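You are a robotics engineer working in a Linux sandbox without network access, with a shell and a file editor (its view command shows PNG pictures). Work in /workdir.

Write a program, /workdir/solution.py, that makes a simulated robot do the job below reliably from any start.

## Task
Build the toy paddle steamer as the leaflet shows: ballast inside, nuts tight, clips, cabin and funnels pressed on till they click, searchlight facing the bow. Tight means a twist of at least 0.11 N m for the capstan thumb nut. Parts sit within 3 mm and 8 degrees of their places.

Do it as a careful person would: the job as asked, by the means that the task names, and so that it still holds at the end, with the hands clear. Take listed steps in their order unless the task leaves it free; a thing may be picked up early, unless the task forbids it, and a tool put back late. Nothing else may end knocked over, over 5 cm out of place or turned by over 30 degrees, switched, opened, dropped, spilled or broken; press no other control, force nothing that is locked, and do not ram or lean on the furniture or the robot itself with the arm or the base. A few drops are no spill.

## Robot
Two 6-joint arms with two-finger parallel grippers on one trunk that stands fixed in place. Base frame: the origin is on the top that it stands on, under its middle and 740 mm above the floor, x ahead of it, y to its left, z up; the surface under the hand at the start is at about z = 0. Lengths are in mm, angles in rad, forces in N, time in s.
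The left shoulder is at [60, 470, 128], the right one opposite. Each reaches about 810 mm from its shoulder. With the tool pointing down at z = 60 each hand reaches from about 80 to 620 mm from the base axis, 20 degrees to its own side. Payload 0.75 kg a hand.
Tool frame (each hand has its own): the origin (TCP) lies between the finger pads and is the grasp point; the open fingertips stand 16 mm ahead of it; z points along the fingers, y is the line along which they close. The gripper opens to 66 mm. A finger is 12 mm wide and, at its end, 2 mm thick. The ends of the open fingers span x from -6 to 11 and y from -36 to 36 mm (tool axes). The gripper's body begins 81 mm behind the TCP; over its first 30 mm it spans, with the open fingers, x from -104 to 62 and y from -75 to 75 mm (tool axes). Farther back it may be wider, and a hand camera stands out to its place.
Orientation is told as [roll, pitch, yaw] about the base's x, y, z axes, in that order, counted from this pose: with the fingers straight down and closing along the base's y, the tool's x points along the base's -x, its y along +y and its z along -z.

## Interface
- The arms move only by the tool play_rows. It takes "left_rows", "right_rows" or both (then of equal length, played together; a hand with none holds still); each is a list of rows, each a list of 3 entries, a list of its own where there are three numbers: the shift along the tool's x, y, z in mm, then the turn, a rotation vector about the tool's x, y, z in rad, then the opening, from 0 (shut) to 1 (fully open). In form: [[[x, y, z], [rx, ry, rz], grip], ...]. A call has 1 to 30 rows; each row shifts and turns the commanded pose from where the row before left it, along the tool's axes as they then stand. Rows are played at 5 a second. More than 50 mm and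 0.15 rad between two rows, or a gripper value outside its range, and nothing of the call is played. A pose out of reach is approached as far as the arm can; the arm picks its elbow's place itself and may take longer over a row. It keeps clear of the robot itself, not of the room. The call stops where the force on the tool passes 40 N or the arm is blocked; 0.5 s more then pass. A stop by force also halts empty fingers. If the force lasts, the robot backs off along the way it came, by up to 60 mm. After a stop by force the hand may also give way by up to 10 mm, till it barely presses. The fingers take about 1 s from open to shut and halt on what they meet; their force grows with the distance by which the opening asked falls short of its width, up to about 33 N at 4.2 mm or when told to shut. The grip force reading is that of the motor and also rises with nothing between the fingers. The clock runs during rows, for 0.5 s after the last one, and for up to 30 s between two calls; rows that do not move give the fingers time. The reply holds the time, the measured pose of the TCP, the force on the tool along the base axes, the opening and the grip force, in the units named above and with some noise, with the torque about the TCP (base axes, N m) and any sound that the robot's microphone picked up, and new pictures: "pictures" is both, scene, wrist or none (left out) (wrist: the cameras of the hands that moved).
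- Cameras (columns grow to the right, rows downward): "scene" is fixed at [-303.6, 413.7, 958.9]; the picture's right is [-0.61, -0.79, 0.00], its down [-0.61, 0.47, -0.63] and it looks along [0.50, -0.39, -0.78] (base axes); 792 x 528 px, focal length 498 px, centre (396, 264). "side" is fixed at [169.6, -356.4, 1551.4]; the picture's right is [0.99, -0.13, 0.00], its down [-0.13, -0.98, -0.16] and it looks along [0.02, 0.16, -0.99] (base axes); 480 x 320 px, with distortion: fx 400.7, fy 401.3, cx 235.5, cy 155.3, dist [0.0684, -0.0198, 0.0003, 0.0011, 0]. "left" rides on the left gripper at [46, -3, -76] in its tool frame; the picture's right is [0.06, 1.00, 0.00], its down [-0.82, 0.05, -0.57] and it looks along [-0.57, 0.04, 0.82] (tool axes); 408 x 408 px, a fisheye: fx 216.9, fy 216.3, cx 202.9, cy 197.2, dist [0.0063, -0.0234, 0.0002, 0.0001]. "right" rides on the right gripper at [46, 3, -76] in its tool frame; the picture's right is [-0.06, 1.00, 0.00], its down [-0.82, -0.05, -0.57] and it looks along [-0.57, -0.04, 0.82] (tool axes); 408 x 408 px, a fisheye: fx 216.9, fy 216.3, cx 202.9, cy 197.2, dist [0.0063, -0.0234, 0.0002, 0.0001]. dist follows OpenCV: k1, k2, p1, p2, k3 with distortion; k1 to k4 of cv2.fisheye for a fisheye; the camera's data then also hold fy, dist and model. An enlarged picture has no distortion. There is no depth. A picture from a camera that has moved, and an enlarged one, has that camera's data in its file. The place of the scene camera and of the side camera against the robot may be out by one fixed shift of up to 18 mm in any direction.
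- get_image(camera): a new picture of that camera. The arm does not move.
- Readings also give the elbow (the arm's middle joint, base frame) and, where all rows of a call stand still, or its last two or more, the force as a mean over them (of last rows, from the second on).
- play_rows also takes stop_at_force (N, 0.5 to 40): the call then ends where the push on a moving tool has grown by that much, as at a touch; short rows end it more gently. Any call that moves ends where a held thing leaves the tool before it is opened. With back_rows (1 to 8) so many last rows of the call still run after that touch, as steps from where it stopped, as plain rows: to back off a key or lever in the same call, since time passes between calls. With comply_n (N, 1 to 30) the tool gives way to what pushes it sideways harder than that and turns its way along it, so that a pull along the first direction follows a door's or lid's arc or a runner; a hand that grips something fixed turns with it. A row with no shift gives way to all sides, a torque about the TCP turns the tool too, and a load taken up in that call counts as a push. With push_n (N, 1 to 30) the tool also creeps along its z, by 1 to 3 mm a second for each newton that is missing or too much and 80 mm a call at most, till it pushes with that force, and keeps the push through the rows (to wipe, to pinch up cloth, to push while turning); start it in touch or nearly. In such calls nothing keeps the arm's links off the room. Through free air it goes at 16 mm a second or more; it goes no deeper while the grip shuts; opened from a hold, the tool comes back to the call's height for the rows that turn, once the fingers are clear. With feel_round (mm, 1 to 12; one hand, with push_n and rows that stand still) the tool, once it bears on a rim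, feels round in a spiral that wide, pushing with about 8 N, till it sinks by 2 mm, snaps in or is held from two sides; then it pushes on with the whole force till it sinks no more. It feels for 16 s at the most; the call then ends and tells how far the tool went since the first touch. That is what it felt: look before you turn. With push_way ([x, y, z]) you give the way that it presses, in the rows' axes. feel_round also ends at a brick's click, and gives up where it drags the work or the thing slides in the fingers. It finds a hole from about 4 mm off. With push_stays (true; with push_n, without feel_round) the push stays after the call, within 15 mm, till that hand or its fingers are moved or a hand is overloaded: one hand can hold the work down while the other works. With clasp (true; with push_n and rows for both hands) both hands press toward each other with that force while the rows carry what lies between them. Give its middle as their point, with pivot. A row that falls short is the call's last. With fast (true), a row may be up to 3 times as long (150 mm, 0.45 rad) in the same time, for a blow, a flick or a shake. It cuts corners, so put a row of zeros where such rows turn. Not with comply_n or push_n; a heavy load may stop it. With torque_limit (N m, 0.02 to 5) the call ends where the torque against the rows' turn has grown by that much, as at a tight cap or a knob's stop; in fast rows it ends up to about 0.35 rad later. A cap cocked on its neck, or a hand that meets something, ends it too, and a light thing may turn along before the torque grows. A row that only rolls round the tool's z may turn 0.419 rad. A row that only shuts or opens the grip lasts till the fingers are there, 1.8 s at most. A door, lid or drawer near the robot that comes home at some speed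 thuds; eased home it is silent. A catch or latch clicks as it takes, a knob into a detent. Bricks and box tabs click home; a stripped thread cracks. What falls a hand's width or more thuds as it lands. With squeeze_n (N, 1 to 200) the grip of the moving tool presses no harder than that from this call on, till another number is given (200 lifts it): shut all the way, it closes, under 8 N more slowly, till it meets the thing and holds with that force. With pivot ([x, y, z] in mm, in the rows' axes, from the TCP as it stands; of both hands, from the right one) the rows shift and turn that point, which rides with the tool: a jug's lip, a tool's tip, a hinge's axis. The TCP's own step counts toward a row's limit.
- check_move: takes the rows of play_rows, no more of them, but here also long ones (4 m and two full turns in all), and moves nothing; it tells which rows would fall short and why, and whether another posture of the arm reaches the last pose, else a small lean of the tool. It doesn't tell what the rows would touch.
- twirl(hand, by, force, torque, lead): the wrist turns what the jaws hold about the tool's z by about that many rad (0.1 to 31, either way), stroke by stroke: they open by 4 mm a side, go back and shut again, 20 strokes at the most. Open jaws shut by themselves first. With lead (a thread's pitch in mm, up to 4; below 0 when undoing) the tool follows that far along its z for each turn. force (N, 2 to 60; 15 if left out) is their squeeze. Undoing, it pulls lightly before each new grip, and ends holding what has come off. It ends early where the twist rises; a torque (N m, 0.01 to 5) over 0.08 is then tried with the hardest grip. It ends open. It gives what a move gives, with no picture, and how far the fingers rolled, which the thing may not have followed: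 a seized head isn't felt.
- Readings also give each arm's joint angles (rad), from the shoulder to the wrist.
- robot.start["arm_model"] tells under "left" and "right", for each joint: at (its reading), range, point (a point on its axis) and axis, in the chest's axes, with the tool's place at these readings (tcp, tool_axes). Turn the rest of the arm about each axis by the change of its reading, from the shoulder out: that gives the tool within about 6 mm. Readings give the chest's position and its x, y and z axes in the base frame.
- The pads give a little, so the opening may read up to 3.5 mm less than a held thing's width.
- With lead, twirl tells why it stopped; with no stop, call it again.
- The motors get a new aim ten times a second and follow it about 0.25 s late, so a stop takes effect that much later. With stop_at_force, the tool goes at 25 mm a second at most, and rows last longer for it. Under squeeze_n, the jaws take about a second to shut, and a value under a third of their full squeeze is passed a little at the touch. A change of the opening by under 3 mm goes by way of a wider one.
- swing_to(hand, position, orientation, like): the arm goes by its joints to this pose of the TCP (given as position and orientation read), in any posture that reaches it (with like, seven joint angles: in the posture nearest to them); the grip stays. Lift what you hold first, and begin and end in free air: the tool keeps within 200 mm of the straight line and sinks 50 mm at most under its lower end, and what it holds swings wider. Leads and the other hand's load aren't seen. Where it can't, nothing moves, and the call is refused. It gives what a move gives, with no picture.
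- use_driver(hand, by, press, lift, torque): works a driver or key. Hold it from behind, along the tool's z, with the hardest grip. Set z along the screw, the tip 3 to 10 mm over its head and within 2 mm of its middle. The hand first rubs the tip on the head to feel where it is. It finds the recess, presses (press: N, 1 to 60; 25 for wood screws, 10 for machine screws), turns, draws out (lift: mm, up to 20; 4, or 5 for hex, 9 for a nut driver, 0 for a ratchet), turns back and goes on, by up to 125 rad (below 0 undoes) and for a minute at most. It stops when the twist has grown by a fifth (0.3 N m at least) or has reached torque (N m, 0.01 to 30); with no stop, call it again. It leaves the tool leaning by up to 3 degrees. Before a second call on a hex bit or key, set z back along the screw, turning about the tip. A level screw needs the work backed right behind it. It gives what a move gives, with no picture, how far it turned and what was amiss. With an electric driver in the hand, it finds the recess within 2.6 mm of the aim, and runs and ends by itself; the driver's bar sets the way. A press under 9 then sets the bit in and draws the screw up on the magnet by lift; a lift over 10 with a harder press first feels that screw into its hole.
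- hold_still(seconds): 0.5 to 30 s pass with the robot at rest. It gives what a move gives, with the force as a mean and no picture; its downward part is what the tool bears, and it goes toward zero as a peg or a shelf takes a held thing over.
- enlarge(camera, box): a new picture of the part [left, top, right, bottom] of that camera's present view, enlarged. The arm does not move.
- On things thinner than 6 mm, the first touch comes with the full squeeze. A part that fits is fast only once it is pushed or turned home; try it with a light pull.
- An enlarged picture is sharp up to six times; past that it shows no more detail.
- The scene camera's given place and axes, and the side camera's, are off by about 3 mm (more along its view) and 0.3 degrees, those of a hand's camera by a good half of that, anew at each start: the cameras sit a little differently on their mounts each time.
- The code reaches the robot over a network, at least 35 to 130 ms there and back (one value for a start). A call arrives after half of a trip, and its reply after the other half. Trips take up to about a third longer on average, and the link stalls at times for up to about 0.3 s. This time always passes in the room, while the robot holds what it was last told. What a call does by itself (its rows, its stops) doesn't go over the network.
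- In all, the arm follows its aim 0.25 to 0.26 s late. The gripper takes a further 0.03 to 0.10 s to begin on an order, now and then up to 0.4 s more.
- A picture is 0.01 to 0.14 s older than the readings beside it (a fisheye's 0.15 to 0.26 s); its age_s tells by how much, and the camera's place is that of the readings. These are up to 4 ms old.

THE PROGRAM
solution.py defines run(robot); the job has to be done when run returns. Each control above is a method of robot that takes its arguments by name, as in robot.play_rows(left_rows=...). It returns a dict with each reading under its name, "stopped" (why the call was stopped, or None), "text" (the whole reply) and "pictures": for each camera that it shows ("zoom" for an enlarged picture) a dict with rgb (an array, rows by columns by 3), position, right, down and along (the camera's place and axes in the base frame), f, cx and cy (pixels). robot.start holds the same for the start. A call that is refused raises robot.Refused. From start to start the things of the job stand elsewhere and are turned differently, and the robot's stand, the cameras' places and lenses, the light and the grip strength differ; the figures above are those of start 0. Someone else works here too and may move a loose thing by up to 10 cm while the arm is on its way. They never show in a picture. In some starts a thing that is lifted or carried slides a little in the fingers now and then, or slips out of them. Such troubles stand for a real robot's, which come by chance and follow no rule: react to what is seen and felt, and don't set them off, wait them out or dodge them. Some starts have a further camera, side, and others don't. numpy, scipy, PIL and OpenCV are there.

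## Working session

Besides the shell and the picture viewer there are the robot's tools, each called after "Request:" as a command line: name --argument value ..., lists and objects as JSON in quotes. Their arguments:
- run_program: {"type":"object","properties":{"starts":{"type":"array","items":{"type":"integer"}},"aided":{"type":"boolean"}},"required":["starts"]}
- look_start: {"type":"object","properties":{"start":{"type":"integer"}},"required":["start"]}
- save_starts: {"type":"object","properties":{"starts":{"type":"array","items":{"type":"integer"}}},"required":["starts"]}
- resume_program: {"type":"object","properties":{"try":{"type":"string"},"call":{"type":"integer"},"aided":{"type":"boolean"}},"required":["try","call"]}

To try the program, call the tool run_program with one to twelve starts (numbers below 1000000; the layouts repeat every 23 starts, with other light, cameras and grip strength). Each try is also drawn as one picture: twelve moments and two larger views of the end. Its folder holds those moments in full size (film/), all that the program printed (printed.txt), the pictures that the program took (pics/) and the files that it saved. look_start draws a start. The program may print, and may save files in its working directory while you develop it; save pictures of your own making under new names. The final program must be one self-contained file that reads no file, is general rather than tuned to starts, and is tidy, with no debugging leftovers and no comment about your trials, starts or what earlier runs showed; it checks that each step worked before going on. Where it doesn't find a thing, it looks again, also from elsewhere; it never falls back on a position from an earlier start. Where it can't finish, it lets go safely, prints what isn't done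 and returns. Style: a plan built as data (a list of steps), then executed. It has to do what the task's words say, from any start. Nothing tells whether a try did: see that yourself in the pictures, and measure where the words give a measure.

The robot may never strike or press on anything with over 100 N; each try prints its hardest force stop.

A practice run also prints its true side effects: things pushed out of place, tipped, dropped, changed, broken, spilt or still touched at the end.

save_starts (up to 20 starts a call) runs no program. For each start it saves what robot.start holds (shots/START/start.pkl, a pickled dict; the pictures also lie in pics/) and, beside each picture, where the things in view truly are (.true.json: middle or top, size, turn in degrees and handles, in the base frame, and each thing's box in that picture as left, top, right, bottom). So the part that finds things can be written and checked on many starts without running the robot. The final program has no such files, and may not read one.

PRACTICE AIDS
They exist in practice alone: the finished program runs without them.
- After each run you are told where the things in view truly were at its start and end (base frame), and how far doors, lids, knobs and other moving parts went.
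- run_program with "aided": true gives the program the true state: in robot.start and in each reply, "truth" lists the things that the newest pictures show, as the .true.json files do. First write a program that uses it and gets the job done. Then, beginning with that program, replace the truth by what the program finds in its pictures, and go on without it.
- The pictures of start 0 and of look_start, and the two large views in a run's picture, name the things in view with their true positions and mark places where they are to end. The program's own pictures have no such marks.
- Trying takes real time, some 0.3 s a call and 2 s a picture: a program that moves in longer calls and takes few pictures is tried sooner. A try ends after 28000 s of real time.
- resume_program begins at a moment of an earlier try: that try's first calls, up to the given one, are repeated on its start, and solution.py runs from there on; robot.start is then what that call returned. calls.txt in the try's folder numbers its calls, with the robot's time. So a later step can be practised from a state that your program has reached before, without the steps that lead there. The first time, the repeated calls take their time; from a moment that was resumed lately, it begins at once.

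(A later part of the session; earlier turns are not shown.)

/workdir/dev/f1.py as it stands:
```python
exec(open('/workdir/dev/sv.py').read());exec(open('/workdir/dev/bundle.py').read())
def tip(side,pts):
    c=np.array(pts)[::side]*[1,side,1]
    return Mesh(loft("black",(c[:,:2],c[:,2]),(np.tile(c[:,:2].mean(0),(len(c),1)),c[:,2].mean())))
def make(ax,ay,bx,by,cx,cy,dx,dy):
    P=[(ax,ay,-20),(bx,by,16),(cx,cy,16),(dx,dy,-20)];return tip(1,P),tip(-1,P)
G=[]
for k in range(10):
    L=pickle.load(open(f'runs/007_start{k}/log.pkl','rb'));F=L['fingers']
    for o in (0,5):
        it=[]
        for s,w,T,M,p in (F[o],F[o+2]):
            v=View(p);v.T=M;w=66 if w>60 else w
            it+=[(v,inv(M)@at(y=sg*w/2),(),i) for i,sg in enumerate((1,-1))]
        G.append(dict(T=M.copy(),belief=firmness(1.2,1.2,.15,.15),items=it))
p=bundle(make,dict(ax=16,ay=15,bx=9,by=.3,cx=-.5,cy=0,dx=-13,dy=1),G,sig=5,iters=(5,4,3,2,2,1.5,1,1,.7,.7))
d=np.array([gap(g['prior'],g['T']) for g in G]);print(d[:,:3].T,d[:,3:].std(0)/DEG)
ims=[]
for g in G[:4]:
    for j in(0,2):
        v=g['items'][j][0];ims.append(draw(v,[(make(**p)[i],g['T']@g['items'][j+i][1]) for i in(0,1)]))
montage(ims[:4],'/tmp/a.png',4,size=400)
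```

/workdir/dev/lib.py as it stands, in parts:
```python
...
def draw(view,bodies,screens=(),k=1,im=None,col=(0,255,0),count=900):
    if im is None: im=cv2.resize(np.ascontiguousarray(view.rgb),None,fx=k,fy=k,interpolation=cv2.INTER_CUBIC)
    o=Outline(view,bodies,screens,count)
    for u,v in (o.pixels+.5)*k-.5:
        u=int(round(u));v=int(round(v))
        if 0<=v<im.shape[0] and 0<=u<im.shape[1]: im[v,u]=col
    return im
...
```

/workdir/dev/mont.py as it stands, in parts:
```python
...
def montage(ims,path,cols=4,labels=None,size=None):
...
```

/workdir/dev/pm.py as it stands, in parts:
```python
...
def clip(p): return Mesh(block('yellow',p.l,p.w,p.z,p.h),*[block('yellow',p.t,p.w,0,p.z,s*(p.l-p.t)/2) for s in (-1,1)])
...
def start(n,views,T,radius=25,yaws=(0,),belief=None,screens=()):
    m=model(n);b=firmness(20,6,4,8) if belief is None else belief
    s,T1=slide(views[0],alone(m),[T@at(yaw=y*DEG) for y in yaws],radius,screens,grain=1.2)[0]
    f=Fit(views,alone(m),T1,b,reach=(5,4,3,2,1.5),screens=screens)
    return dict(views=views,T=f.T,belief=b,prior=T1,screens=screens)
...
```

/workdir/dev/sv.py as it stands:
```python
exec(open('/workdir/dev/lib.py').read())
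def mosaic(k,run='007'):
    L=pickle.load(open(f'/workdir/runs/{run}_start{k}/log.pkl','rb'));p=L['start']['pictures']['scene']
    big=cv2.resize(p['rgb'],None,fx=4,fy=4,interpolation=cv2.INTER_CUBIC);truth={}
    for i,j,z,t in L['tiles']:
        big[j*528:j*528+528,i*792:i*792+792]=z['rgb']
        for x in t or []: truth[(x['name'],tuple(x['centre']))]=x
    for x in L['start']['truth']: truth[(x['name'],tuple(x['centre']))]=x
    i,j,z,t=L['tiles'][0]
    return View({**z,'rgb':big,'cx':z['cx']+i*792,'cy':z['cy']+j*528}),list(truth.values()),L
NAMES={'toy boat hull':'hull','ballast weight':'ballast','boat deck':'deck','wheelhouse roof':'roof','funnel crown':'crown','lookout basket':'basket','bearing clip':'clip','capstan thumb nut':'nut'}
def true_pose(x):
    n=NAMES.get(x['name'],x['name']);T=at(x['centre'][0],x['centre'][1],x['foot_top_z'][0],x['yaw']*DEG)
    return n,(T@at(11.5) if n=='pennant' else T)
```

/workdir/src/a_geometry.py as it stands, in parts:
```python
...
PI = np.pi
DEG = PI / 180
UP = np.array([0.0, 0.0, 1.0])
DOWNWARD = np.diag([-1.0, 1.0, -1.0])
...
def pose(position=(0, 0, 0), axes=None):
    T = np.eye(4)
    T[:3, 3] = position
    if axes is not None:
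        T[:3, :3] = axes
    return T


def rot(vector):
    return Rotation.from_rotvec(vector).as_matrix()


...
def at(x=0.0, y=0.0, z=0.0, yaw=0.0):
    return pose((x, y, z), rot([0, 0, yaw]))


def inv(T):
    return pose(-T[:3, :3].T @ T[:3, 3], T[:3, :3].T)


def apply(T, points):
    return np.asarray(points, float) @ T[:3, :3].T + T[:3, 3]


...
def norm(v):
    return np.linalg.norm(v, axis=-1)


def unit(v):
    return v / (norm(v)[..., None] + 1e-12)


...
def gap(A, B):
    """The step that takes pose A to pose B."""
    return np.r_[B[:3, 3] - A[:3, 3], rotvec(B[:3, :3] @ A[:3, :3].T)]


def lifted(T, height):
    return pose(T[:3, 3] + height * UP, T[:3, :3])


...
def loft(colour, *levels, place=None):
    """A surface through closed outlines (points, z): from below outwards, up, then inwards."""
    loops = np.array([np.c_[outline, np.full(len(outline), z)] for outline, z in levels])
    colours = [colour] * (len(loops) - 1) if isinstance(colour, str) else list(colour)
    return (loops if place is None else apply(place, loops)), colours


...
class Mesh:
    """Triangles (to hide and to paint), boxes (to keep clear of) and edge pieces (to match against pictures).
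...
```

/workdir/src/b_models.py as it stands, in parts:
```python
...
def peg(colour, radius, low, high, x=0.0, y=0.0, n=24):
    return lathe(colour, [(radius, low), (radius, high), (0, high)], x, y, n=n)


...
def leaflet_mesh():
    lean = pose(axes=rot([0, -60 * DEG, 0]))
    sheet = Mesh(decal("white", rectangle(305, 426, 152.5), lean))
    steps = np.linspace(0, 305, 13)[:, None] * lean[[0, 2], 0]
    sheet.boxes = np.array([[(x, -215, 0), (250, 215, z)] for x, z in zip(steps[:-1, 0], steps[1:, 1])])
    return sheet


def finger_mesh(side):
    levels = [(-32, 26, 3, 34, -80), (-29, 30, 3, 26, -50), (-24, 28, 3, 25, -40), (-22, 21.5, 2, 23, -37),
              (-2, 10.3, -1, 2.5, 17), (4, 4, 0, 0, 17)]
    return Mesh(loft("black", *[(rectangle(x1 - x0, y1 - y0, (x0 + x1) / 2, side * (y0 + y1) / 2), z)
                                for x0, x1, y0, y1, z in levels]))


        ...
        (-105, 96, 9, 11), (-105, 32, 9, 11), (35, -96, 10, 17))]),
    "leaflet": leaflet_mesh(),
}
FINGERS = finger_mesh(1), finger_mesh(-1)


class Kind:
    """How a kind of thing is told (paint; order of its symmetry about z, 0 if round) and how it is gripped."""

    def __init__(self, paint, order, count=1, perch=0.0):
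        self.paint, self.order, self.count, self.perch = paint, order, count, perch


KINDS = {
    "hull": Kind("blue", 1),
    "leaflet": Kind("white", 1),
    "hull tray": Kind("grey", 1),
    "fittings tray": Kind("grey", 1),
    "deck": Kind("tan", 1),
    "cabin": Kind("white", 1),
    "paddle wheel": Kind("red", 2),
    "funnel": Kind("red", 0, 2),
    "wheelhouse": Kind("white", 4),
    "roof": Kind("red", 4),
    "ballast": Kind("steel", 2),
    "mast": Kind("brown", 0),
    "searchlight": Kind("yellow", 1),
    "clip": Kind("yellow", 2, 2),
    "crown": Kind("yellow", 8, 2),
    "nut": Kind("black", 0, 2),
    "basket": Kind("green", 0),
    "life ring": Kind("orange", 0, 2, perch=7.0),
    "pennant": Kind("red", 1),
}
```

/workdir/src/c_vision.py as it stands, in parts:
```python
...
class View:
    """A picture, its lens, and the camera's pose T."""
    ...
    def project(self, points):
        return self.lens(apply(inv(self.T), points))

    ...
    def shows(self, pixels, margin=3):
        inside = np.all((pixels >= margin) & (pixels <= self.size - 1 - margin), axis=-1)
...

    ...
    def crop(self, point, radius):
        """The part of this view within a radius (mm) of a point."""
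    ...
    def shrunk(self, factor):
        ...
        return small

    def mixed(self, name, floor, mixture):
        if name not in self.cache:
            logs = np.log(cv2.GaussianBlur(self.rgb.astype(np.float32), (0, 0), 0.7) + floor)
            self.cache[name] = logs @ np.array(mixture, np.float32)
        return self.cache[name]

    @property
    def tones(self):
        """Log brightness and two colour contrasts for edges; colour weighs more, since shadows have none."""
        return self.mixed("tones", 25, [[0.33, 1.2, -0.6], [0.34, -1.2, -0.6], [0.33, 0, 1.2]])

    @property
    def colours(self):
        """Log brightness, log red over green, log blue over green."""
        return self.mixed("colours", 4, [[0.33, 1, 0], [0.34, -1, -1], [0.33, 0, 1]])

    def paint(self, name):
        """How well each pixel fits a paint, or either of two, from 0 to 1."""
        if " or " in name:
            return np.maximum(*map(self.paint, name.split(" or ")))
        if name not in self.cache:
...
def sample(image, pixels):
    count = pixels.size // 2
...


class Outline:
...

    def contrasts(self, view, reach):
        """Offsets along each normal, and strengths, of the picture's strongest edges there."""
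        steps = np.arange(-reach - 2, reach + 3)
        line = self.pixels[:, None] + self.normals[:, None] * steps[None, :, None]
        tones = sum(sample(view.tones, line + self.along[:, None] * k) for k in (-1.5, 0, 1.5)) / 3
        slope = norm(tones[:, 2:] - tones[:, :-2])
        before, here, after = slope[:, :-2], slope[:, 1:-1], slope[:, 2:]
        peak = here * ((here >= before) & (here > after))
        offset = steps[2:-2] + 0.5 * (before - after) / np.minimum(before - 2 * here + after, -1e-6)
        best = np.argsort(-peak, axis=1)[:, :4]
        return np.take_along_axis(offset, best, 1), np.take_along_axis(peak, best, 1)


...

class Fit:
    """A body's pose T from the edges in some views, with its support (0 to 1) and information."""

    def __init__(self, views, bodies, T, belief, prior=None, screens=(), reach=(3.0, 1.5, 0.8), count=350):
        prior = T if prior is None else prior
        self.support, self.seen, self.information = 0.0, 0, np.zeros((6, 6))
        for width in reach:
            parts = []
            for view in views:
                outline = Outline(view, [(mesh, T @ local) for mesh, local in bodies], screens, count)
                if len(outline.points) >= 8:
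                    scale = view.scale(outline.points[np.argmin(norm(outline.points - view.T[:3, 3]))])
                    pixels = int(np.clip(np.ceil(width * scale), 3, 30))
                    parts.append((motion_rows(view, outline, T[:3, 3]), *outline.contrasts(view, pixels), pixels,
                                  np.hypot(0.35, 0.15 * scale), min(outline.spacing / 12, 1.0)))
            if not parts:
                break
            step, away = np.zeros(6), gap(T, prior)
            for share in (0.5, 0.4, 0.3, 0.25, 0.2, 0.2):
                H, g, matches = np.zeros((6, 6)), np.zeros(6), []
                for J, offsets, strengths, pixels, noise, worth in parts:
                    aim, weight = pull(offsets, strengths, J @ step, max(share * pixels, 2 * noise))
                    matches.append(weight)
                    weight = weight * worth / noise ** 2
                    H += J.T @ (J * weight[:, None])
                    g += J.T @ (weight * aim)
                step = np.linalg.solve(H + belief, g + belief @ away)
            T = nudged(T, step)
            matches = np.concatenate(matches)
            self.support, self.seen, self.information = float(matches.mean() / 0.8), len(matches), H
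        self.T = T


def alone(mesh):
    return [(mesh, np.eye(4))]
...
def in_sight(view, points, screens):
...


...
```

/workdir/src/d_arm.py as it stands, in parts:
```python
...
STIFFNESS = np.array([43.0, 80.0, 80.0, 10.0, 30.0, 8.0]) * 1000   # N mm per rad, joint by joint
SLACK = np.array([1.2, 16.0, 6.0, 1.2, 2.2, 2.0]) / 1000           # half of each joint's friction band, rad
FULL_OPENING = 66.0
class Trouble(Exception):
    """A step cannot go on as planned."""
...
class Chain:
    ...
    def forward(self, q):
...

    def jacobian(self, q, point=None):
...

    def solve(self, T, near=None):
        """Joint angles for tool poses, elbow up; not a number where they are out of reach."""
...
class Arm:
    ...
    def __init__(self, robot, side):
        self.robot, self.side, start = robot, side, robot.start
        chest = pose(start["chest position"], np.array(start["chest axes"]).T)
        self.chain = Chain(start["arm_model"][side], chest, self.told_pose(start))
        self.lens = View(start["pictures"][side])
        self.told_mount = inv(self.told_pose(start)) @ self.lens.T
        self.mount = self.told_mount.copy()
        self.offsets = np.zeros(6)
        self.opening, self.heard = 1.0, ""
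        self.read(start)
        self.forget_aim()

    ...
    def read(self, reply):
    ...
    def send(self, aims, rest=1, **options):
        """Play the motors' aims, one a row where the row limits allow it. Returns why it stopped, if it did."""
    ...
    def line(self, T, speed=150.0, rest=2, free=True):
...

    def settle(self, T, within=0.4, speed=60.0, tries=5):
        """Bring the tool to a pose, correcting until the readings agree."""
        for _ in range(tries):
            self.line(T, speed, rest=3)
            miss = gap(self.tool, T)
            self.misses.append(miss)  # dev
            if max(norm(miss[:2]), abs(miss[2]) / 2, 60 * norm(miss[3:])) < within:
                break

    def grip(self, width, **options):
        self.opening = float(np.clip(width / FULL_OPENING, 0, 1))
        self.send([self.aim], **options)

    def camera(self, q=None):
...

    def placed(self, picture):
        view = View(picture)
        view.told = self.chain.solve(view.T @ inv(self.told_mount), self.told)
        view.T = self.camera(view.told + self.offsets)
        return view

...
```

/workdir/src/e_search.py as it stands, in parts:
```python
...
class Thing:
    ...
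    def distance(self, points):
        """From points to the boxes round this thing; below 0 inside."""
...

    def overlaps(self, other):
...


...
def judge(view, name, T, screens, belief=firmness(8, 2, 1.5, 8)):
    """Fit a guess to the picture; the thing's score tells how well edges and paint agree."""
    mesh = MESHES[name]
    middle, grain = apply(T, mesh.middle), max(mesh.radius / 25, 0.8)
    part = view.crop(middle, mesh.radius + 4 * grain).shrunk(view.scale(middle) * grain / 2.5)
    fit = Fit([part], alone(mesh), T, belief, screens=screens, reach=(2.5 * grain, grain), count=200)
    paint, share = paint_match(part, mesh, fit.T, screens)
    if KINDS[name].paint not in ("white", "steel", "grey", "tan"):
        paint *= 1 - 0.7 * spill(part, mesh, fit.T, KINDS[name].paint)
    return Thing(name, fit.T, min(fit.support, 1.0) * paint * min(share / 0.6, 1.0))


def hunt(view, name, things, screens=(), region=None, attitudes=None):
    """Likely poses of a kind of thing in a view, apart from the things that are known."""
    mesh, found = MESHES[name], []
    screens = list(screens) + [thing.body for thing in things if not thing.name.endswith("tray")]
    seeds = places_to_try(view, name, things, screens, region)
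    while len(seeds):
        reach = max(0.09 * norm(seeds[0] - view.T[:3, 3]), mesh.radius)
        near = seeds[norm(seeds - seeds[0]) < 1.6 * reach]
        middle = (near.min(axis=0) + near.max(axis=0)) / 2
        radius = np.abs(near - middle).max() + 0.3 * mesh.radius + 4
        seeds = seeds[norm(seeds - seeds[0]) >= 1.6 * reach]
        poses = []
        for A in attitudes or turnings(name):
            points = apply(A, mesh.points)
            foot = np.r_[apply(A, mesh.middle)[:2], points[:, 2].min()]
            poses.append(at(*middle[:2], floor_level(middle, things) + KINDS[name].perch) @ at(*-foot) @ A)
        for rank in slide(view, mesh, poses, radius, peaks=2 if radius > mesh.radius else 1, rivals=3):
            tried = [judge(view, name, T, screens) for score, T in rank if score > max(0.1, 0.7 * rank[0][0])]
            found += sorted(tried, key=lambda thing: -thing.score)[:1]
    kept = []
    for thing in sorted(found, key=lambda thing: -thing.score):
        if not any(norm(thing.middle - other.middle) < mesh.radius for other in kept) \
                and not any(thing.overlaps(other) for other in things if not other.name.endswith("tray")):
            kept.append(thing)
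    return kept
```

View /tmp/a.png

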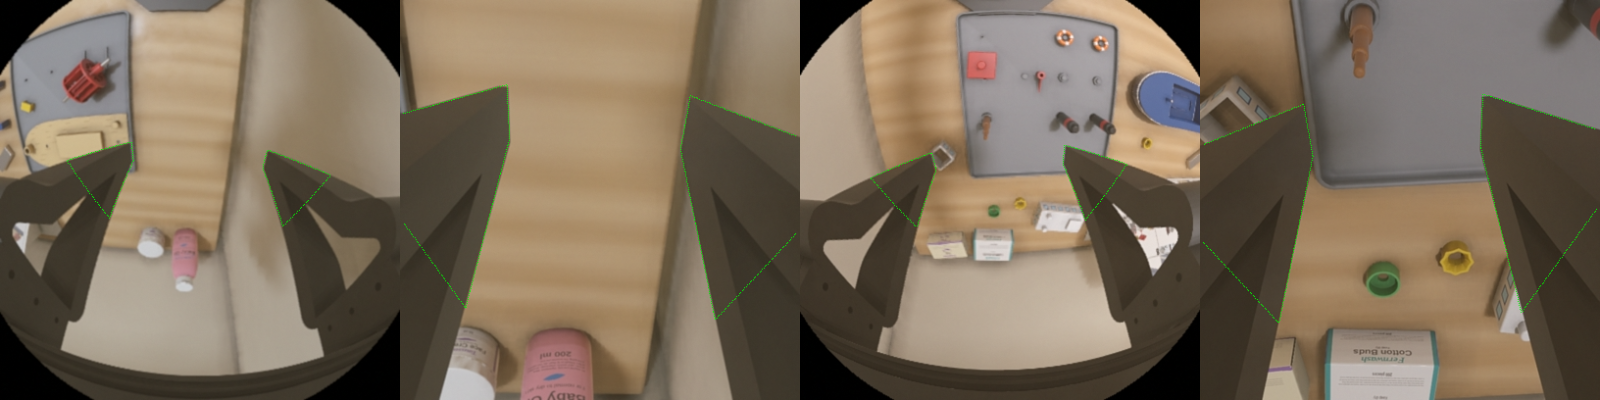

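```bash
cd /workdir; sed -i 's/def make(ax,ay,bx,by,cx,cy,dx,dy)/def make(ax,ay,bx,by,cx,cy,dx,dy,z)/; s/(bx,by,16),(cx,cy,16)/(bx,by,z),(cx,cy,z)/; s/dy=1),G/dy=1,z=13),G/' dev/f1.py; python3 dev/f1.py; python3 - <<'E'
import pickle
s=pickle.load(open('/workdir/shots/0/start.pkl','rb'));print(s['arm_model']['left']);print(s['text'][:1500])
E
```

```text
ax=14.15(0.28) ay=16.27(0.11) bx=8.64(0.28) by=-0.13(0.05) cx=-1.78(0.29) cy=-0.12(0.04) dx=-10.13(0.29) dy=2.07(0.04) z=11.05(0.22) | support [0.77 0.8  0.81] 20
[[ 0.24 -0.87 -1.03  0.1   1.72 -1.05  0.63  0.96 -1.38 -0.29  0.06  3.03 -1.98  0.21  0.41 -1.64  1.21 -0.34 -1.43  1.6 ]
 [-0.24 -0.01 -0.47  0.76  0.3  -1.05 -1.23  1.14  0.46 -0.36 -0.07 -0.37 -1.    2.61  0.78 -0.09  0.03  0.89  0.88 -1.31]
 [ 5.48  6.67  6.43  4.91  5.55  7.74  5.46  4.15  7.26  4.66  6.69  5.03  7.84  6.21  8.17  5.81  4.3   6.81  7.76  4.84]] [0.08 0.04 0.09]
{'at': [0.00227, -0.05114, 0.0, 1.43763, -0.00262, 1.76488, 0.00157], 'range': [[-3.05433, 3.05433], [-1.81514, 1.22173], [0.0, 0.0], [0.03491, 3.10669], [-3.05433, 3.05433], [-1.8326, 2.19911], [-3.05433, 3.05433]], 'point': [[60.0, 470.0, -48.0], [60.0, 470.0, 0.0], [60.0, 470.0, 0.0], [104.1, 469.9, 302.7], [300.8, 469.5, 339.3], [399.1, 469.2, 357.7], [398.0, 469.5, 252.9]], 'axis': [[0.0, 0.0, -1.0], [0.0023, 1.0, 0.0], [0.0, 0.0, 0.0], [0.0023, 1.0, 0.0], [-0.9831, 0.0022, -0.1833], [0.0018, 1.0, 0.0026], [0.0098, -0.0026, 0.9999]], 'slides': [False, False, False, False, False, False, False], 'tcp': [397.2, 469.7, 157.9], 'tool_axes': [[-1.0, -0.0006, 0.009], [-0.0005, 1.0, 0.0026], [-0.009, 0.0026, -1.0]]}
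time_s: 0.0
left_position: [397.3, 469.8, 286.0]
left_orientation: [0.002, 0.009, 0.0]
left_force: [0.5, 0.6, 0.1]
left_wrist_torque: [0.02, 0.05, 0.01]
left_gripper_width: 65.9
left_grasp_force: 0.1
left_joint angles: [0.002, -0.051, 0.0, 1.438, -0.002, 1.765, 0.002]
left_elbow: [105.6, 468.1, 431.4]
right_position: [367.1, -406.5, 290.1]
right_orientation: [-0.004, 0.009, 0.002]
right_force: [0.3, 0.2, 0.7]
right_wrist_torque: [0.0, -0.06, 0.02]
right_gripper_width: 65.9
right_grasp_force: 0.1
right_joint angles: [0.206, -0.127, 0.0, 1.508, -0.002, 1.772, 0.202]
right_elbow: [79.4, -464.0, 432.6]
chest position: [-0.1, -0.0, 127.9]
chest axes: [[1.0, -0.0002, 0.0], [0.0002, 1.0, 0.0], [0.0, 0.0, 1.0]]
```

```bash
cd /workdir; python3 - <<'E'
s=open('dev/f1.py').read()
s=s.replace('''    return Mesh(loft("black",(c[:,:2],c[:,2]),(np.tile(c[:,:2].mean(0),(len(c),1)),c[:,2].mean())))''','''    m=Mesh(loft("black",(c[:,:2],c[:,2]),(np.tile(c[:,:2].mean(0),(len(c),1)),c[:,2].mean())));m.sharp&=m.source<3
    return m''').replace("z=13)","z=16)")
open('dev/f1.py','w').write(s)
E
python3 dev/f1.py
```

```text
ax=14.68(0.32) ay=21.76(0.66) bx=8.94(0.28) by=-0.18(0.04) cx=-1.20(0.29) cy=-0.27(0.04) dx=-14.21(0.32) dy=3.35(0.06) z=16.74(0.31) | support [0.98 0.99 0.99] 20
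[[ 0.25 -0.91 -1.06  0.16  1.68 -1.13  0.64  0.97 -1.49 -0.27  0.06  3.11 -2.14  0.24  0.46 -1.72  1.18 -0.41 -1.44  1.65]
 [-0.13 -0.14 -0.38  0.68  0.37 -1.13 -1.07  0.98  0.66 -0.44  0.04 -0.44 -0.92  2.54  0.85 -0.19  0.16  0.82  1.   -1.44]
 [-0.53  0.65  0.28 -1.23 -0.49  1.67 -0.67 -1.8   1.14 -1.44  0.58 -1.03  1.79  0.07  2.13 -0.18 -1.71  0.79  1.49 -1.16]] [0.11 0.06 0.09]
```

```bash
cd /workdir; python3 - <<'E'
s=open('src/b_models.py').read()
i=s.index('FINGERS = finger_mesh');s=s[:i]+'''FINGERS = finger_mesh(1), finger_mesh(-1)
FINGERTIPS = fingertip_mesh(1), fingertip_mesh(-1)
FINGER_LENGTH = 16.7


class Kind:
    """How a kind of thing is told and gripped.

    order is that of its symmetry about z (0 if round). The jaws close over its width, along its y turned by
    each of the yaws; they touch it at the height and at x, that deep behind the fingertips.
    """

    def __init__(self, paint, order, width=0.0, height=0.0, deep=5.0, yaws=(0, 180), x=0.0, count=1, perch=0.0):
        self.paint, self.order, self.count, self.perch = paint, order, count, perch
        self.width, self.height, self.deep, self.yaws, self.x = width, height, deep, np.array(yaws) * DEG, x


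ANY, SQUARELY = range(0, 360, 15), (0, 90, 180, 270)
KINDS = {
    "hull": Kind("blue", 1),
    "leaflet": Kind("white", 1),
    "hull tray": Kind("grey", 1),
    "fittings tray": Kind("grey", 1),
    "deck": Kind("tan", 1, 46.5, 10.5, 4.5, x=-10),
    "cabin": Kind("white", 1, 54.7, 24, 8),
    "paddle wheel": Kind("red", 2, 46, 52, 8),
    "funnel": Kind("red", 0, 17.4, 50, 8, ANY, count=2),
    "wheelhouse": Kind("white", 4, 36, 21, 6, SQUARELY),
    "roof": Kind("red", 4, 44, 9, 4.5, SQUARELY),
    "ballast": Kind("steel", 2, 30, 11, 6),
    "mast": Kind("brown", 0, 12, 42, 7, ANY),
    "searchlight": Kind("yellow", 1, 20.6, 10, 5, SQUARELY),
    "clip": Kind("yellow", 2, 28, 11, 5, (90, 270), count=2),
    "crown": Kind("yellow", 8, 25, 11, 6, range(0, 360, 45), count=2),
    "nut": Kind("black", 0, 24, 20, 7, ANY, count=2),
    "basket": Kind("green", 0, 26, 9, 5, ANY),
    "life ring": Kind("orange", 0, 27.7, 3.8, 3.8, ANY, count=2, perch=7.0),
    "pennant": Kind("red", 1, 12, 12, 5),
}
PARTS = [name for name, kind in KINDS.items() if kind.width]
'''
s=s.replace('''TORUS =''','''def fingertip_mesh(side):
    """The outline of a fingertip as the hand's camera sees it."""
    corners = np.array([(14.68, 21.76, -20), (8.94, -0.18, 16.74), (-1.2, -0.27, 16.74), (-14.21, 3.35, -20)])
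    corners = corners[::side] * [1, side, 1]
    hub = np.tile(corners.mean(axis=0), (4, 1))
    tip = Mesh(loft("black", (corners[:, :2], corners[:, 2]), (hub[:, :2], hub[:, 2])))
    tip.sharp &= tip.source < 3
    return tip


TORUS =''')
s=s.replace('''    "leaflet": leaflet_mesh(),
''','''    "leaflet": leaflet_mesh(),
    "mast foot": Mesh(*[peg("black", r, 0, z, place=at(yaw=yaw), n=4) for r, z in ((62, 50), (48, 100), (26, 700))
                        for yaw in (0,)]),
''' if False else '''    "leaflet": leaflet_mesh(),
''')
open('src/b_models.py','w').write(s)

s=open('src/c_vision.py').read()
s=s.replace('''            self.support, self.seen, self.information = float(matches.mean() / 0.8), len(matches), H
''','''            self.support, self.seen, self.information = float(matches.mean() / 0.8), len(matches), H
            sides = np.concatenate(sides)
            shares = [matches[sides == side] for side in range(8)]
            self.all_round = float(np.mean([share.mean() for share in shares if len(share) > 0.02 * len(sides)]) / 0.8)
''').replace('''        self.support, self.seen, self.information = 0.0, 0, np.zeros((6, 6))
        for width in reach:
            parts = []
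''','''        self.support, self.all_round, self.seen, self.information = 0.0, 0.0, 0, np.zeros((6, 6))
        for width in reach:
            parts, sides = [], []
''').replace('''                                  np.hypot(0.35, 0.15 * scale), min(outline.spacing / 12, 1.0)))
''','''                                  np.hypot(0.35, 0.15 * scale), min(outline.spacing / 12, 1.0)))
                    sides.append(outline.sides())
''').replace('''    def contrasts(self''','''    def sides(self):
        """Which of eight ways each point faces, away from the middle."""
        outward = self.normals * np.sign(np.sum(self.normals * (self.pixels - self.pixels.mean(axis=0)), axis=1))[:, None]
        return np.round(np.arctan2(outward[:, 1], outward[:, 0]) * 4 / PI).astype(int) % 8

    def contrasts(self''').replace('''"""A body's pose T from the edges in some views, with its support (0 to 1) and information."""''','''"""A body's pose T from the edges in some views, with its information.

    support is the share of the outline that the pictures bear out; all_round weighs each of its sides alike.
    """''').replace('''class Fit:''','''def firmness_in(frame, origin, spreads):
    """Information about a body's origin, from standard deviations (mm and degrees) in another frame."""
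    A = np.kron(np.eye(2), frame[:3, :3].T)
    A[:3, 3:] = frame[:3, :3].T @ np.cross(np.eye(3), frame[:3, 3] - origin).T
    A /= (np.array(spreads) * [1, 1, 1, DEG, DEG, DEG])[:, None]
    return A.T @ A


class Fit:''')
open('src/c_vision.py','w').write(s)
s=open('src/e_search.py').read()
s=s.replace('''not in ("white", "steel", "grey", "tan"):''','''in ("red", "yellow", "black"):''').replace("min(fit.support, 1.0) * paint","min(fit.support, fit.all_round, 1.0) * paint")
s=s.replace('''[thing.body for thing in things if not thing.name.endswith("tray")]''','''[thing.screen for thing in things]''')
s=s.replace('''    @property
    def middle''','''    @property
    def screen(self):
        """The body as it hides others; a tray is sunk a little, lest its floor hide what stands on it."""
        return self.mesh, lifted(self.T, -3.5 if self.name.endswith("tray") else 0)

    @property
    def middle''')
open('src/e_search.py','w').write(s)
E
export OMP_NUM_THREADS=1; python3 dev/s2.py 1 3 4 > /tmp/o1 & python3 dev/s2.py 5 7 9 > /tmp/o2; wait; cat /tmp/o1 /tmp/o2 | sed 's/leafle.*| deck/deck/; s/| funnel[^|]*//; s/| life[^|]*//'
python3 - <<'E'
exec(open('/workdir/dev/sv.py').read())
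v,t,L=mosaic(0);v.T[:3,3]+=[-5,-1.5,-11]
m=Mesh(peg('black',50,0,40),peg('black',42,40,75),peg('black',17,75,600));b=Mesh(peg('black',112,0,20),peg('black',60,20,130))
c=v.crop(np.array([0,0,60.]),130);a=draw(c,[(m,at())],k=500/c.size[0])
c=v.crop(np.array([60,-470,60.]),200);d=draw(c,[(b,at(60,-470))],k=500/c.size[0])
c=v.crop(np.array([60,470,60.]),200);e=draw(c,[(b,at(60,470))],k=500/c.size[0])
montage([a,d,e],'/tmp/a.png',3,size=500)
E
```

```text
1 12s  | hull 67* | deck 34@439,479 31@472,-521 | cabin 79@465,-256 31@319,474 | paddle 48* | wheelh 69* 34@660,-445 | roof 87* 41@124,151 | ballas 57@335,248 52@711,-437 | mast 79* | search 80* 43@147,-117 | clip 79* 31@425,24 | crown 86* 81* | nut 76@196,-1 | basket 69* | pennan 92* 66*
3 14s  | hull 60* | deck 41@572,-583 35@421,502 | cabin 74@400,-513 41@390,-338 | paddle 69* | wheelh 80* 36@670,-457 | roof 68* | ballas 57@752,464 56@208,283 | mast 76* | search 41@173,28 40@187,-335 | clip 81* 40@191,-337 36@170,36 | crown 88* 87* | nut 74@138,208 66@49,316 | basket 84* | pennan 91* 57*
4 14s  | hull 72* | deck 74* 35@226,-630 | cabin 79@412,-303 32@601,490 | paddle 46* | wheelh 66* 36@610,-496 | roof 88* 45@256,378 | ballas 67* 60@151,401 | mast 73* | search 82* 50@395,-103 | clip 92* 88* 35@435,-412 | crown 70* | nut 84@363,42 68@21,305 | basket 81* | pennan 88* 59*
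5 14s  | hull 68* | deck 84* 31@631,-536 | cabin 80@465,-304 34@517,535 | paddle 69* | wheelh 79* 34@340,290 | roof 77* | ballas 85* 63@280,485 | mast 76* | search 65* 50@427,83 | clip 90* 89* 38@458,-59 | crown 87* 83* | nut 87@552,311 75@234,132 31@31,3 | basket 41* | pennan 93*
7 13s  | hull 77* | deck 83* 32@217,464 | cabin 83@441,-216 37@232,-332 | paddle 64* | wheelh 79* 34@-2,31 | roof 92* | ballas 75* 62@669,-528 | mast 57* | search 78* 54@377,-64 | clip 84* 76* | crown 92* 79* | nut 74@136,73 | basket 93* | pennan 90*
9 12s  | hull 75* | deck 58* 36@612,-237 | cabin 74@453,-27 40@233,-183 | paddle 66* | wheelh 79* 35@279,527 | roof 79* | ballas 70* 59@96,523 | mast 67* | search 81* 61@227,64 | clip 86* 84* | crown 95* 65* | nut 77@158,317 76@111,214 36@392,504 | basket 87* | pennan 89*
```

View /tmp/a.png

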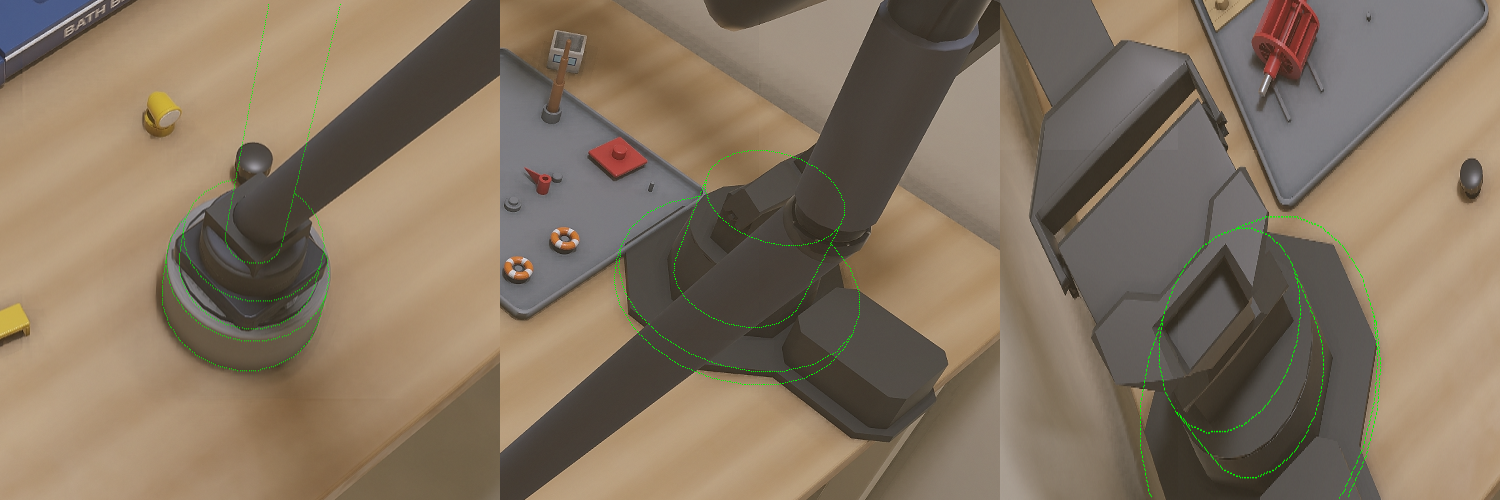

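```bash
cd /workdir; cat > src/f_bench.py <<'E'


# ---------------------------------------------------------------- what is where, and the ways round it

POSTS = np.array([(0, 0, 52, 45), (0, 0, 42, 100), (-15, 0, 24, 500),      # the robot's own: x, y, radius, top
                  (60, 470, 112, 25), (60, 470, 75, 190), (60, -470, 112, 25), (60, -470, 75, 190)], float)
WALLS = np.array([745.0, 735.0])
SURE = 0.68
LEANS = np.array([0, 10, -10, 20, -20, 30, -30, 40, -40, 50, -50]) * DEG


def hand_balls(opening):
    """Balls (x, y, z, radius in the tool's frame) that cover the hand."""
    sections = [(16.7, -1.5, 9, 0, 1, 0), (9, -4.5, 10.5, 0.7, 5, 0.3), (0, -8, 12, 1.5, 10, 1), (-10, -11, 13, 3, 15, 2),
                (-23, -15, 15, 5, 21, 3), (-38, -22, 25, 6, 24, 4), (-55, -28, 28, 7, 28, 6)]
    fingers = [(x, side * (opening / 2 + y), z, r) for z, x0, x1, y0, y1, r in sections
               for x in np.linspace(x0, x1, 3 if z > -20 else 4) for y in (y0, y1) for side in (1, -1)]
    body = [(x, y, -89, 14) for x in np.linspace(-27, 54, 5) for y in np.linspace(-67, 67, 8)]
    bump = [(x, y, -97, 16) for x in (-50, -72, -94) for y in (-18, 0, 18)]
    return np.array(fingers + body + bump + [(52, 0, -84, 22), (0, 0, -135, 50), (0, 0, -200, 45)])


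def grasp_pose(name, yaw, lean):
    """The tool's pose in the frame of a part that it holds."""
    kind = KINDS[name]
    pad = 0.0 if name == "nut" else 3.0
    return at(kind.x, 0, kind.height, yaw) @ pose(axes=rot([0, lean, 0]) @ DOWNWARD) @ at(-pad, 0, kind.deep - FINGER_LENGTH)


def roomy_opening(name):
    return min(KINDS[name].width + (8 if name == "ballast" else 11), FULL_OPENING)


def variants(name):
    """Turns about z that leave a part as it is."""
    order = 24 if name == "crown" else KINDS[name].order or 24
    return np.array([at(yaw=k * 2 * PI / order) for k in range(order)])


class Bench:
    """The things on the table, and which of its cells have been seen bare."""

    def __init__(self):
        self.things = []
        self.bare = np.zeros(TABLE.shape[:2], bool)
        self.clutter = np.full(TABLE.shape[:2], 999.0, np.float32)

    def named(self, name):
        return [thing for thing in self.things if thing.name == name]

    def loose(self):
        return [thing for thing in self.things if thing.name in PARTS and thing.place is None]

    def screens(self, without=()):
        return [thing.screen for thing in self.things if thing not in without and thing.score >= 0.5]

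    def wanted(self):
        return [name for name in PARTS if sum(thing.score >= SURE for thing in self.named(name)) < KINDS[name].count]

    def search(self, view, screens=(), region=None, names=None):
        """Look for the parts that are missing or in doubt, large ones first; the likeliest are kept."""
        names = self.wanted() if names is None else names
        for group in (PARTS[:4], PARTS[4:]):
            sure = [thing for thing in self.things if thing.score >= SURE]
            found = [thing for name in group if name in names for thing in hunt(view, name, sure, screens, region)]
            doubtful = [thing for thing in self.things if thing.score < SURE]
            self.things = sure
            for thing in sorted(found + doubtful, key=lambda thing: -thing.score):
                if thing.score > 0.4 and len(self.named(thing.name)) < KINDS[thing.name].count and not any(
                        thing.overlaps(other) for other in self.things if not other.name.endswith("tray")):
                    self.things.append(thing)

    def mark_bare(self, view, screens=()):
        on_tray = np.zeros(self.bare.shape, bool)
        for tray in self.named("hull tray") + self.named("fittings tray"):
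            on_tray |= np.all(np.abs(apply(inv(tray.T), TABLE)[..., :2]) < (156, 141), axis=-1)
        small = view.shrunk(view.size[0] / 800)
        pixels = small.project(TABLE)
        wood, grey = (sample(small.paint(name), pixels) > 0.3 for name in ("wood", "grey"))
        bare = (wood | (grey & on_tray & (sample(small.paint("black"), pixels) < 0.9))) & small.shows(pixels)
        bare &= norm(TABLE - view.T[:3, 3]) < 2 * view.T[2, 3]
        bare[bare] = in_sight(view, TABLE[bare], screens)
        self.bare |= bare

    def unexplained(self, margin, least):
        """Patches, at least so many cells wide, that were neither seen bare nor lie at a known thing."""
        cells = ~self.bare & (self.clearance(TABLE + UP * 12, trays=False, clutter=False, doubts=False) > margin)
        return cv2.morphologyEx(cells.astype(np.uint8), cv2.MORPH_OPEN, np.ones((least, least))) > 0

    def mark_clutter(self):
        """Whatever else stands at the back of the table is taken to be tall."""
        taken = self.unexplained(25, 6) & (TABLE[..., 0] > 590)
        self.clutter = 5 * cv2.distanceTransform((~taken).astype(np.uint8), cv2.DIST_L2, 3)

    def clearance(self, points, without=(), trays=True, clutter=True, doubts=True):
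        """The distance from points to the nearest thing, post or wall; exact up to 60 mm."""
        flat = points.reshape(-1, 3)
        room = np.minimum(WALLS[0] - flat[:, 0], WALLS[1] - np.abs(flat[:, 1]))
        for x, y, radius, top in POSTS:
            room = np.minimum(room, np.maximum(np.hypot(flat[:, 0] - x, flat[:, 1] - y) - radius, flat[:, 2] - top))
        if clutter:
            cells = (flat[:, 1::-1] - TABLE[0, 0, 1::-1]) / 5
            room = np.minimum(room, np.maximum(sample(self.clutter, cells) - 5, flat[:, 2] - 170))
        for thing in self.things:
            if thing in without or (thing.name.endswith("tray") and not trays) or (thing.score < SURE and not doubts):
                continue
            local = apply(inv(thing.T), flat)
            low, high = thing.mesh.boxes[:, 0].min(axis=0), thing.mesh.boxes[:, 1].max(axis=0)
            near = np.flatnonzero(norm(np.maximum(np.maximum(low - local, local - high), 0)) < np.minimum(room, 60))
            room[near] = np.minimum(room[near], thing.distance(flat[near]))
        return room.reshape(points.shape[:-1])

    def margins(self, tools, balls, without=()):
        """For each tool pose, the room that each ball has."""
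        points = balls[:, :3] @ np.swapaxes(tools[..., :3, :3], -1, -2) + tools[..., None, :3, 3]
        return np.minimum(self.clearance(points, without), points[..., 2] + 2) - balls[:, 3]

    def costs(self, arm, tools, opening, rise, without=()):
        """How awkward it is to come down onto each tool pose: near the joints' limits, or near things."""
        tools = np.array(tools)
        flat = tools.reshape(-1, 4, 4)
        stages = np.repeat(flat[:, None], 3, axis=1)
        stages[..., 2, 3] += [0, min(rise, 25), rise]
        q = arm.chain.solve(stages)
        room = arm.chain.room(q).min(axis=1)
        cost = np.where(room > 0.03, (np.maximum(0.3 - room, 0) / 0.15) ** 2, np.inf)
        fit = np.flatnonzero(np.isfinite(cost))
        if len(fit):
            balls = hand_balls(opening)
            margin = self.margins(stages[fit, :2], balls, without).min(axis=1)
            wanted = 3 + 0.7 * np.minimum(balls[:, 3], 10)
            cost[fit] += np.sum(0.4 * np.clip(1 - margin / wanted, 0, 1) ** 2 + 3 * np.maximum(-margin, 0), axis=1)
            cost[fit] += 0.03 * q[fit, 0, 5] ** 2
        return cost.reshape(tools.shape[:-2])

    def grasp_costs(self, arm, name, T, rise, without=()):
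        """Costs by lean and yaw of holding a part at pose T."""
        leans = LEANS[:1] if name == "nut" and rise is None else LEANS
        grasps = np.array([[grasp_pose(name, yaw, lean) for yaw in KINDS[name].yaws] for lean in leans])
        cost = np.full((len(LEANS), len(KINDS[name].yaws)), np.inf)
        cost[:len(leans)] = self.costs(arm, T @ grasps, roomy_opening(name), rise or 50, without)
        return cost + (LEANS[:, None] / (20 * DEG)) ** 2

    def route(self, arm, goal, load=None):
        """Joint angles from here to the goal, as low as leaves room for the hand and what it carries."""
        balls = hand_balls(FULL_OPENING)[::2]
        balls = balls if load is None else np.r_[balls, load]
        start, best = arm.q, None
        ends = self.margins(arm.chain.forward(np.array([start, goal])), balls).min(axis=1)
        for height, pull_in in itertools.product((0, 150, 190, 230, 270, 310, 350), (1.0, 0.8)):
            corners = [start, raised(arm.chain, start, height, pull_in), raised(arm.chain, goal, height, pull_in), goal]
            legs = [steps(arm.chain, a, b) for a, b in zip(corners, corners[1:])]
            tools = arm.chain.forward(np.concatenate([steps(arm.chain, a, b, 0.5) for a, b in zip(corners, corners[1:])]))
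            away = norm(tools[:, None, :2, 3] - arm.chain.forward(np.array([start, goal]))[:, :2, 3])
            lowest = (tools[:, 2:3, :3] @ balls[:, :3].T)[:, 0].min(axis=1) + tools[:, 2, 3]
            needed = np.minimum(np.min(ends - 4 + 0.5 * away, axis=1), 25)
            spare = min(np.min(self.margins(tools, balls).min(axis=1) - needed),
                        np.min(lowest - np.minimum(1.2 * away.min(axis=1), 100)))
            if best is None or spare > best[0]:
                best = spare, np.concatenate([np.r_[leg, leg[-1:]] for leg in legs if norm(leg[-1] - start) > 1e-6] or legs)
            if spare >= 0:
                break
        if best[0] < -20:
            raise Trouble("there is no clear way for the arm")
        return best[1]

    def viewpoints(self, arm, point, distance, leans=(0, 15, -15, 30, -30, 45, -45)):
        """Joint angles from which the hand's camera sees a point beyond the fingertips, and their leans."""
        turns = [(yaw, lean * DEG) for lean in leans for yaw in np.arange(16) * PI / 8]
        stand_off = at(*(-arm.mount[:3, 3] - distance * unit(np.array([-0.08, 0, 1]))))
        tools = np.array([at(*point, yaw) @ pose(axes=rot([0, lean, 0]) @ DOWNWARD) @ stand_off for yaw, lean in turns])
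        q = arm.chain.solve(tools)
        fit = np.flatnonzero(arm.chain.room(q) > 0.08)
        fit = fit[self.margins(tools[fit], hand_balls(FULL_OPENING)).min(axis=1) > 30] if len(fit) else fit
        return q[fit], np.abs(turns)[fit, 1]

    def relay_spots(self, thing, arms):
        """Bare places on the table, clear of things, that these arms reach; the best first."""
        grid = TABLE[16:110:2, ::2].reshape(-1, 3)
        radius = norm(thing.mesh.points[:, :2]).max()
        unseen = cv2.distanceTransform((~self.unexplained(10, 4)).astype(np.uint8), cv2.DIST_L2, 3)[16:110:2, ::2].ravel() * 5
        levels = np.zeros(len(grid))
        for tray in self.named("hull tray") + self.named("fittings tray"):
            levels[np.all(np.abs(apply(inv(tray.T), grid)[:, :2]) < (151, 136), axis=1)] = 4
        grid = grid + levels[:, None] * UP
        level = Bench()
        level.things = [other for other in self.things if other is not thing]
        room = np.minimum(level.side_room(grid), unseen) - radius
        reach = np.array([norm(grid[:, :2] - arm.chain.shoulder[:2]) for arm in arms])
        worth = np.minimum(room, 45) - 0.4 * np.maximum(reach.max(axis=0) - 490, 0) - 0.4 * np.maximum(260 - reach.min(axis=0), 0)
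        worth = worth - 0.01 * norm(grid - thing.T[:3, 3]) - 1000 * (room < 6)
        spots = []
        while len(spots) < 5 and worth.max() > -100:
            spots.append(grid[np.argmax(worth)])
            worth[norm(grid - spots[-1]) < 45] = -1000
        return spots

    def side_room(self, points):
        """The level distance from points on a floor to whatever stands on it."""
        room = np.min([np.hypot(points[:, 0] - x, points[:, 1] - y) - radius for x, y, radius, _ in POSTS], axis=0)
        for thing in self.things:
            boxes = thing.mesh.boxes[thing.mesh.boxes[:, 1, 2] > 5] if thing.name.endswith("tray") else thing.mesh.boxes
            local = apply(inv(thing.T), points)[:, None, :2]
            out = np.maximum(np.maximum(boxes[:, 0, :2] - local, local - boxes[:, 1, :2]), 0)
            room = np.minimum(room, norm(out).min(axis=1))
        return room


def raised(chain, q, height, pull_in):
    """The posture with the tool lifted to a height, drawn towards the shoulder as far as asked or needed."""
    T = chain.forward(q)
    if T[2, 3] >= height and pull_in == 1:
        return q
    out = (T[:3, 3] - chain.shoulder) * [1, 1, 0]
    for share in np.arange(pull_in if norm(out) > 350 else 1.0, 0.5, -0.04):
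        lift = chain.solve(pose(T[:3, 3] - (1 - share) * out + max(height - T[2, 3], 0) * UP, T[:3, :3]), q)
        if chain.room(lift) > min(chain.room(q), 0.1) - 0.03:
            return lift
    return q - [0, 0.3, 0, 0, 0, 0]


def steps(chain, a, b, share=1.0):
    """Joint angles from a to b, without a, no farther apart than a share of the longest row."""
    tools = chain.forward(np.linspace(a, b, 9))
    length = max(norm(np.diff(tools[:, :3, 3], axis=0)).max() / 44, norm(np.diff(tools[:, :3, :3], axis=0).reshape(8, 9)).max() / 0.195)
    return np.linspace(a, b, int(8 * length / share) + 2)[1:]
E
python3 - <<'E'
s=open('/workdir/src/d_arm.py').read()
i=s.index('    def settle(');j=s.index('    def grip(')
s=s[:i]+'''    def settle(self, T, within=1.2, speed=60.0, tries=3):
        """Bring the tool to a pose, correcting until the readings agree."""
        for _ in range(tries):
            if self.line(T, speed, rest=3):
                raise Trouble("the arm was stopped on its way")
            miss = gap(self.tool, T)
            if max(norm(miss[:3]), 80 * norm(miss[3:])) < within:
                break

    def nudge(self, step, point, rest=3):
        """Move the motors' aim so that the tool would shift, and turn about a point, by this step."""
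        self.heading = np.zeros(6)
        return self.send([self.aim + np.linalg.solve(self.chain.jacobian(self.q, point), step)], rest)

    def relax(self):
        """Take the aim of the shoulder and elbow into the middle of their friction, where they do not creep."""
        middle = self.told + self.edges.mean(axis=0)
        self.send([self.aim + (middle - self.aim) * [0, 1, 0.5, 0, 0, 0]], rest=2)

    def way_down(self, point):
        """How a point of the tool moves per mm that it sinks when the shoulder alone turns, and that turn."""
        swing = self.chain.jacobian(self.q, point)[:3, 1]
        return swing / -swing[2], -1 / swing[2]

    def dip(self, point, depth, rest=3):
        """Lower a point of the tool by the shoulder alone: with the other joints at rest it strays least."""
        aims = np.tile(self.aim, (int(depth / 5) + 2, 1))
        aims[:, 1] = self.told[1] + self.edges[1, 1] + np.linspace(0, depth, len(aims)) * self.way_down(point)[1]
        self.heading[1] = 1
        return self.send(aims, rest)

    def pressing(self, point, force):
        """The motors' aim at which the tool, resting as it is, pushes with a force at a point."""
        lead = self.chain.jacobian(self.q, point)[:3].T @ force / STIFFNESS
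        return self.told + self.edges.mean(axis=0) + lead + np.clip(lead, -SLACK, SLACK)

    def press(self, point, newtons, rest=3):
        self.heading = np.zeros(6)
        return self.send(np.linspace(self.aim, self.pressing(point, -newtons * UP), 5)[1:], rest)

    def ease(self):
        """Stop pushing, and stay."""
        self.heading = np.zeros(6)
        self.send(np.linspace(self.aim, self.told + self.edges.mean(axis=0), 3)[1:])

'''+s[j:]
s=s.replace('''        view = View(picture)
''','''        view = View(picture, self.wood)
''').replace('''        self.opening, self.heard = 1.0, ""''','''        self.opening, self.heard, self.wood = 1.0, "", None''')
s=s.replace('''    def placed(self''','''    def fingers(self):
        return [(mesh, self.tool @ at(y=side * self.width / 2)) for mesh, side in zip(FINGERS, (1, -1))]

    def placed(self''')
s=s.replace('''        view.T = self.camera(view.told + self.offsets)
''','''        view.T, view.fingers = self.camera(view.told + self.offsets), self.fingers()
''')
open('/workdir/src/d_arm.py','w').write(s)
E
cat dev/cal3.py | head -34
```

```text
exec(open('dev/lib.py').read());exec(open('dev/kin.py').read())
D=pickle.load(open('dev/cal.pkl','rb'))
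def adj(p,o): # step about p -> step about o
    A=np.eye(6);d=o-p;A[:3,3:]=-np.array([[0,-d[2],d[1]],[d[2],0,-d[0]],[-d[1],d[0],0]]);return A
def grav(ch,q):
    T,J=ch.forward(q);tau=np.zeros(6)
    Ts=np.eye(4);P=[];A=[]
    for axis,point,R in zip(ch.axes,ch.points,rot(ch.axes*(q-ch.rest)[:,None])):
        A.append(Ts[:3,:3]@axis);P.append(apply(Ts,point));Ts=Ts@pose(point-R@point,R)
    ms=[((P[1]+P[2])/2,1.3,1),((P[2]+P[4])/2,1.0,2),(P[4],.4,3),(apply(T,[0,0,-120]),.9,5)]
    for c,m,last in ms:
        for j in range(last+1): tau[j]+=np.cross(c-P[j],[0,0,-9.81*m])@A[j]/1000
    return tau
def run(useg,useb,verbose=False):
    out=[];allr=[]
    for (k,s),d in D.items():
        ch=chain_of(d['S'],s);rows=[r for r in d['rows']];A=[];y=[];W=[];prev=None;sg=np.zeros(6)
        for r in rows:
            if prev is not None: dq=r['q']-prev;sg=np.where(np.abs(dq)>.006,np.sign(dq),sg)
            prev=r['q']
            if r.get('sup',0)<.75: continue
            T=r['T'];J=r['J'];R=T[:3,:3];tau=grav(ch,r['q'])
            M=np.zeros((6,6));M[:3,:3]=R;M[3:,3:]=R
            cam=adj(apply(T,[46,0,-76]),T[:3,3])@M
            hb=-adj(d['B'][:3,3],T[:3,3])
            A.append(np.c_[J,cam,hb,J*tau*useg,J*sg*useb]);y.append(gap(T,r['Tt']))
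            a=adj(T[:3,3],r['Bs'][:3,3]);C=np.linalg.inv(a.T@r['info']@a)+np.diag([.2,.2,.2,.001,.001,.001])**2;W.append(np.linalg.inv(C))
        sd=np.r_[[.05]*6,[1.5]*3,[.003]*3,.4,.4,.3,.001,.001,.006,[.02]*6,[.02]*6]
        H=np.diag(1/sd**2)+sum(a.T@w@a for a,w in zip(A,W));x=np.linalg.solve(H,sum(a.T@w@b for a,w,b in zip(A,W,y)))
        res=np.array([b-a@x for a,b in zip(A,y)]);allr.append(res)
        if verbose: print(k,s[0],'off',(x[:6]/DEG).round(1),'cam',x[6:9].round(1),'g',(x[18:24]/DEG).round(2)[1:5],'b',(x[24:]/DEG).round(2))
    print(useg,useb,'rms',(np.concatenate(allr).std(0)*[1,1,1,57.3,57.3,57.3]).round(2),'med',(np.median(np.abs(np.concatenate(allr)),0)*[1,1,1,57.3,57.3,57.3]).round(2))
run(0,0);run(1,0);run(0,1);run(1,1,True)
print(grav(chain_of(D[0,'left']['S'],'left'),np.array([1,.5,1,0,1.5,0])))
```

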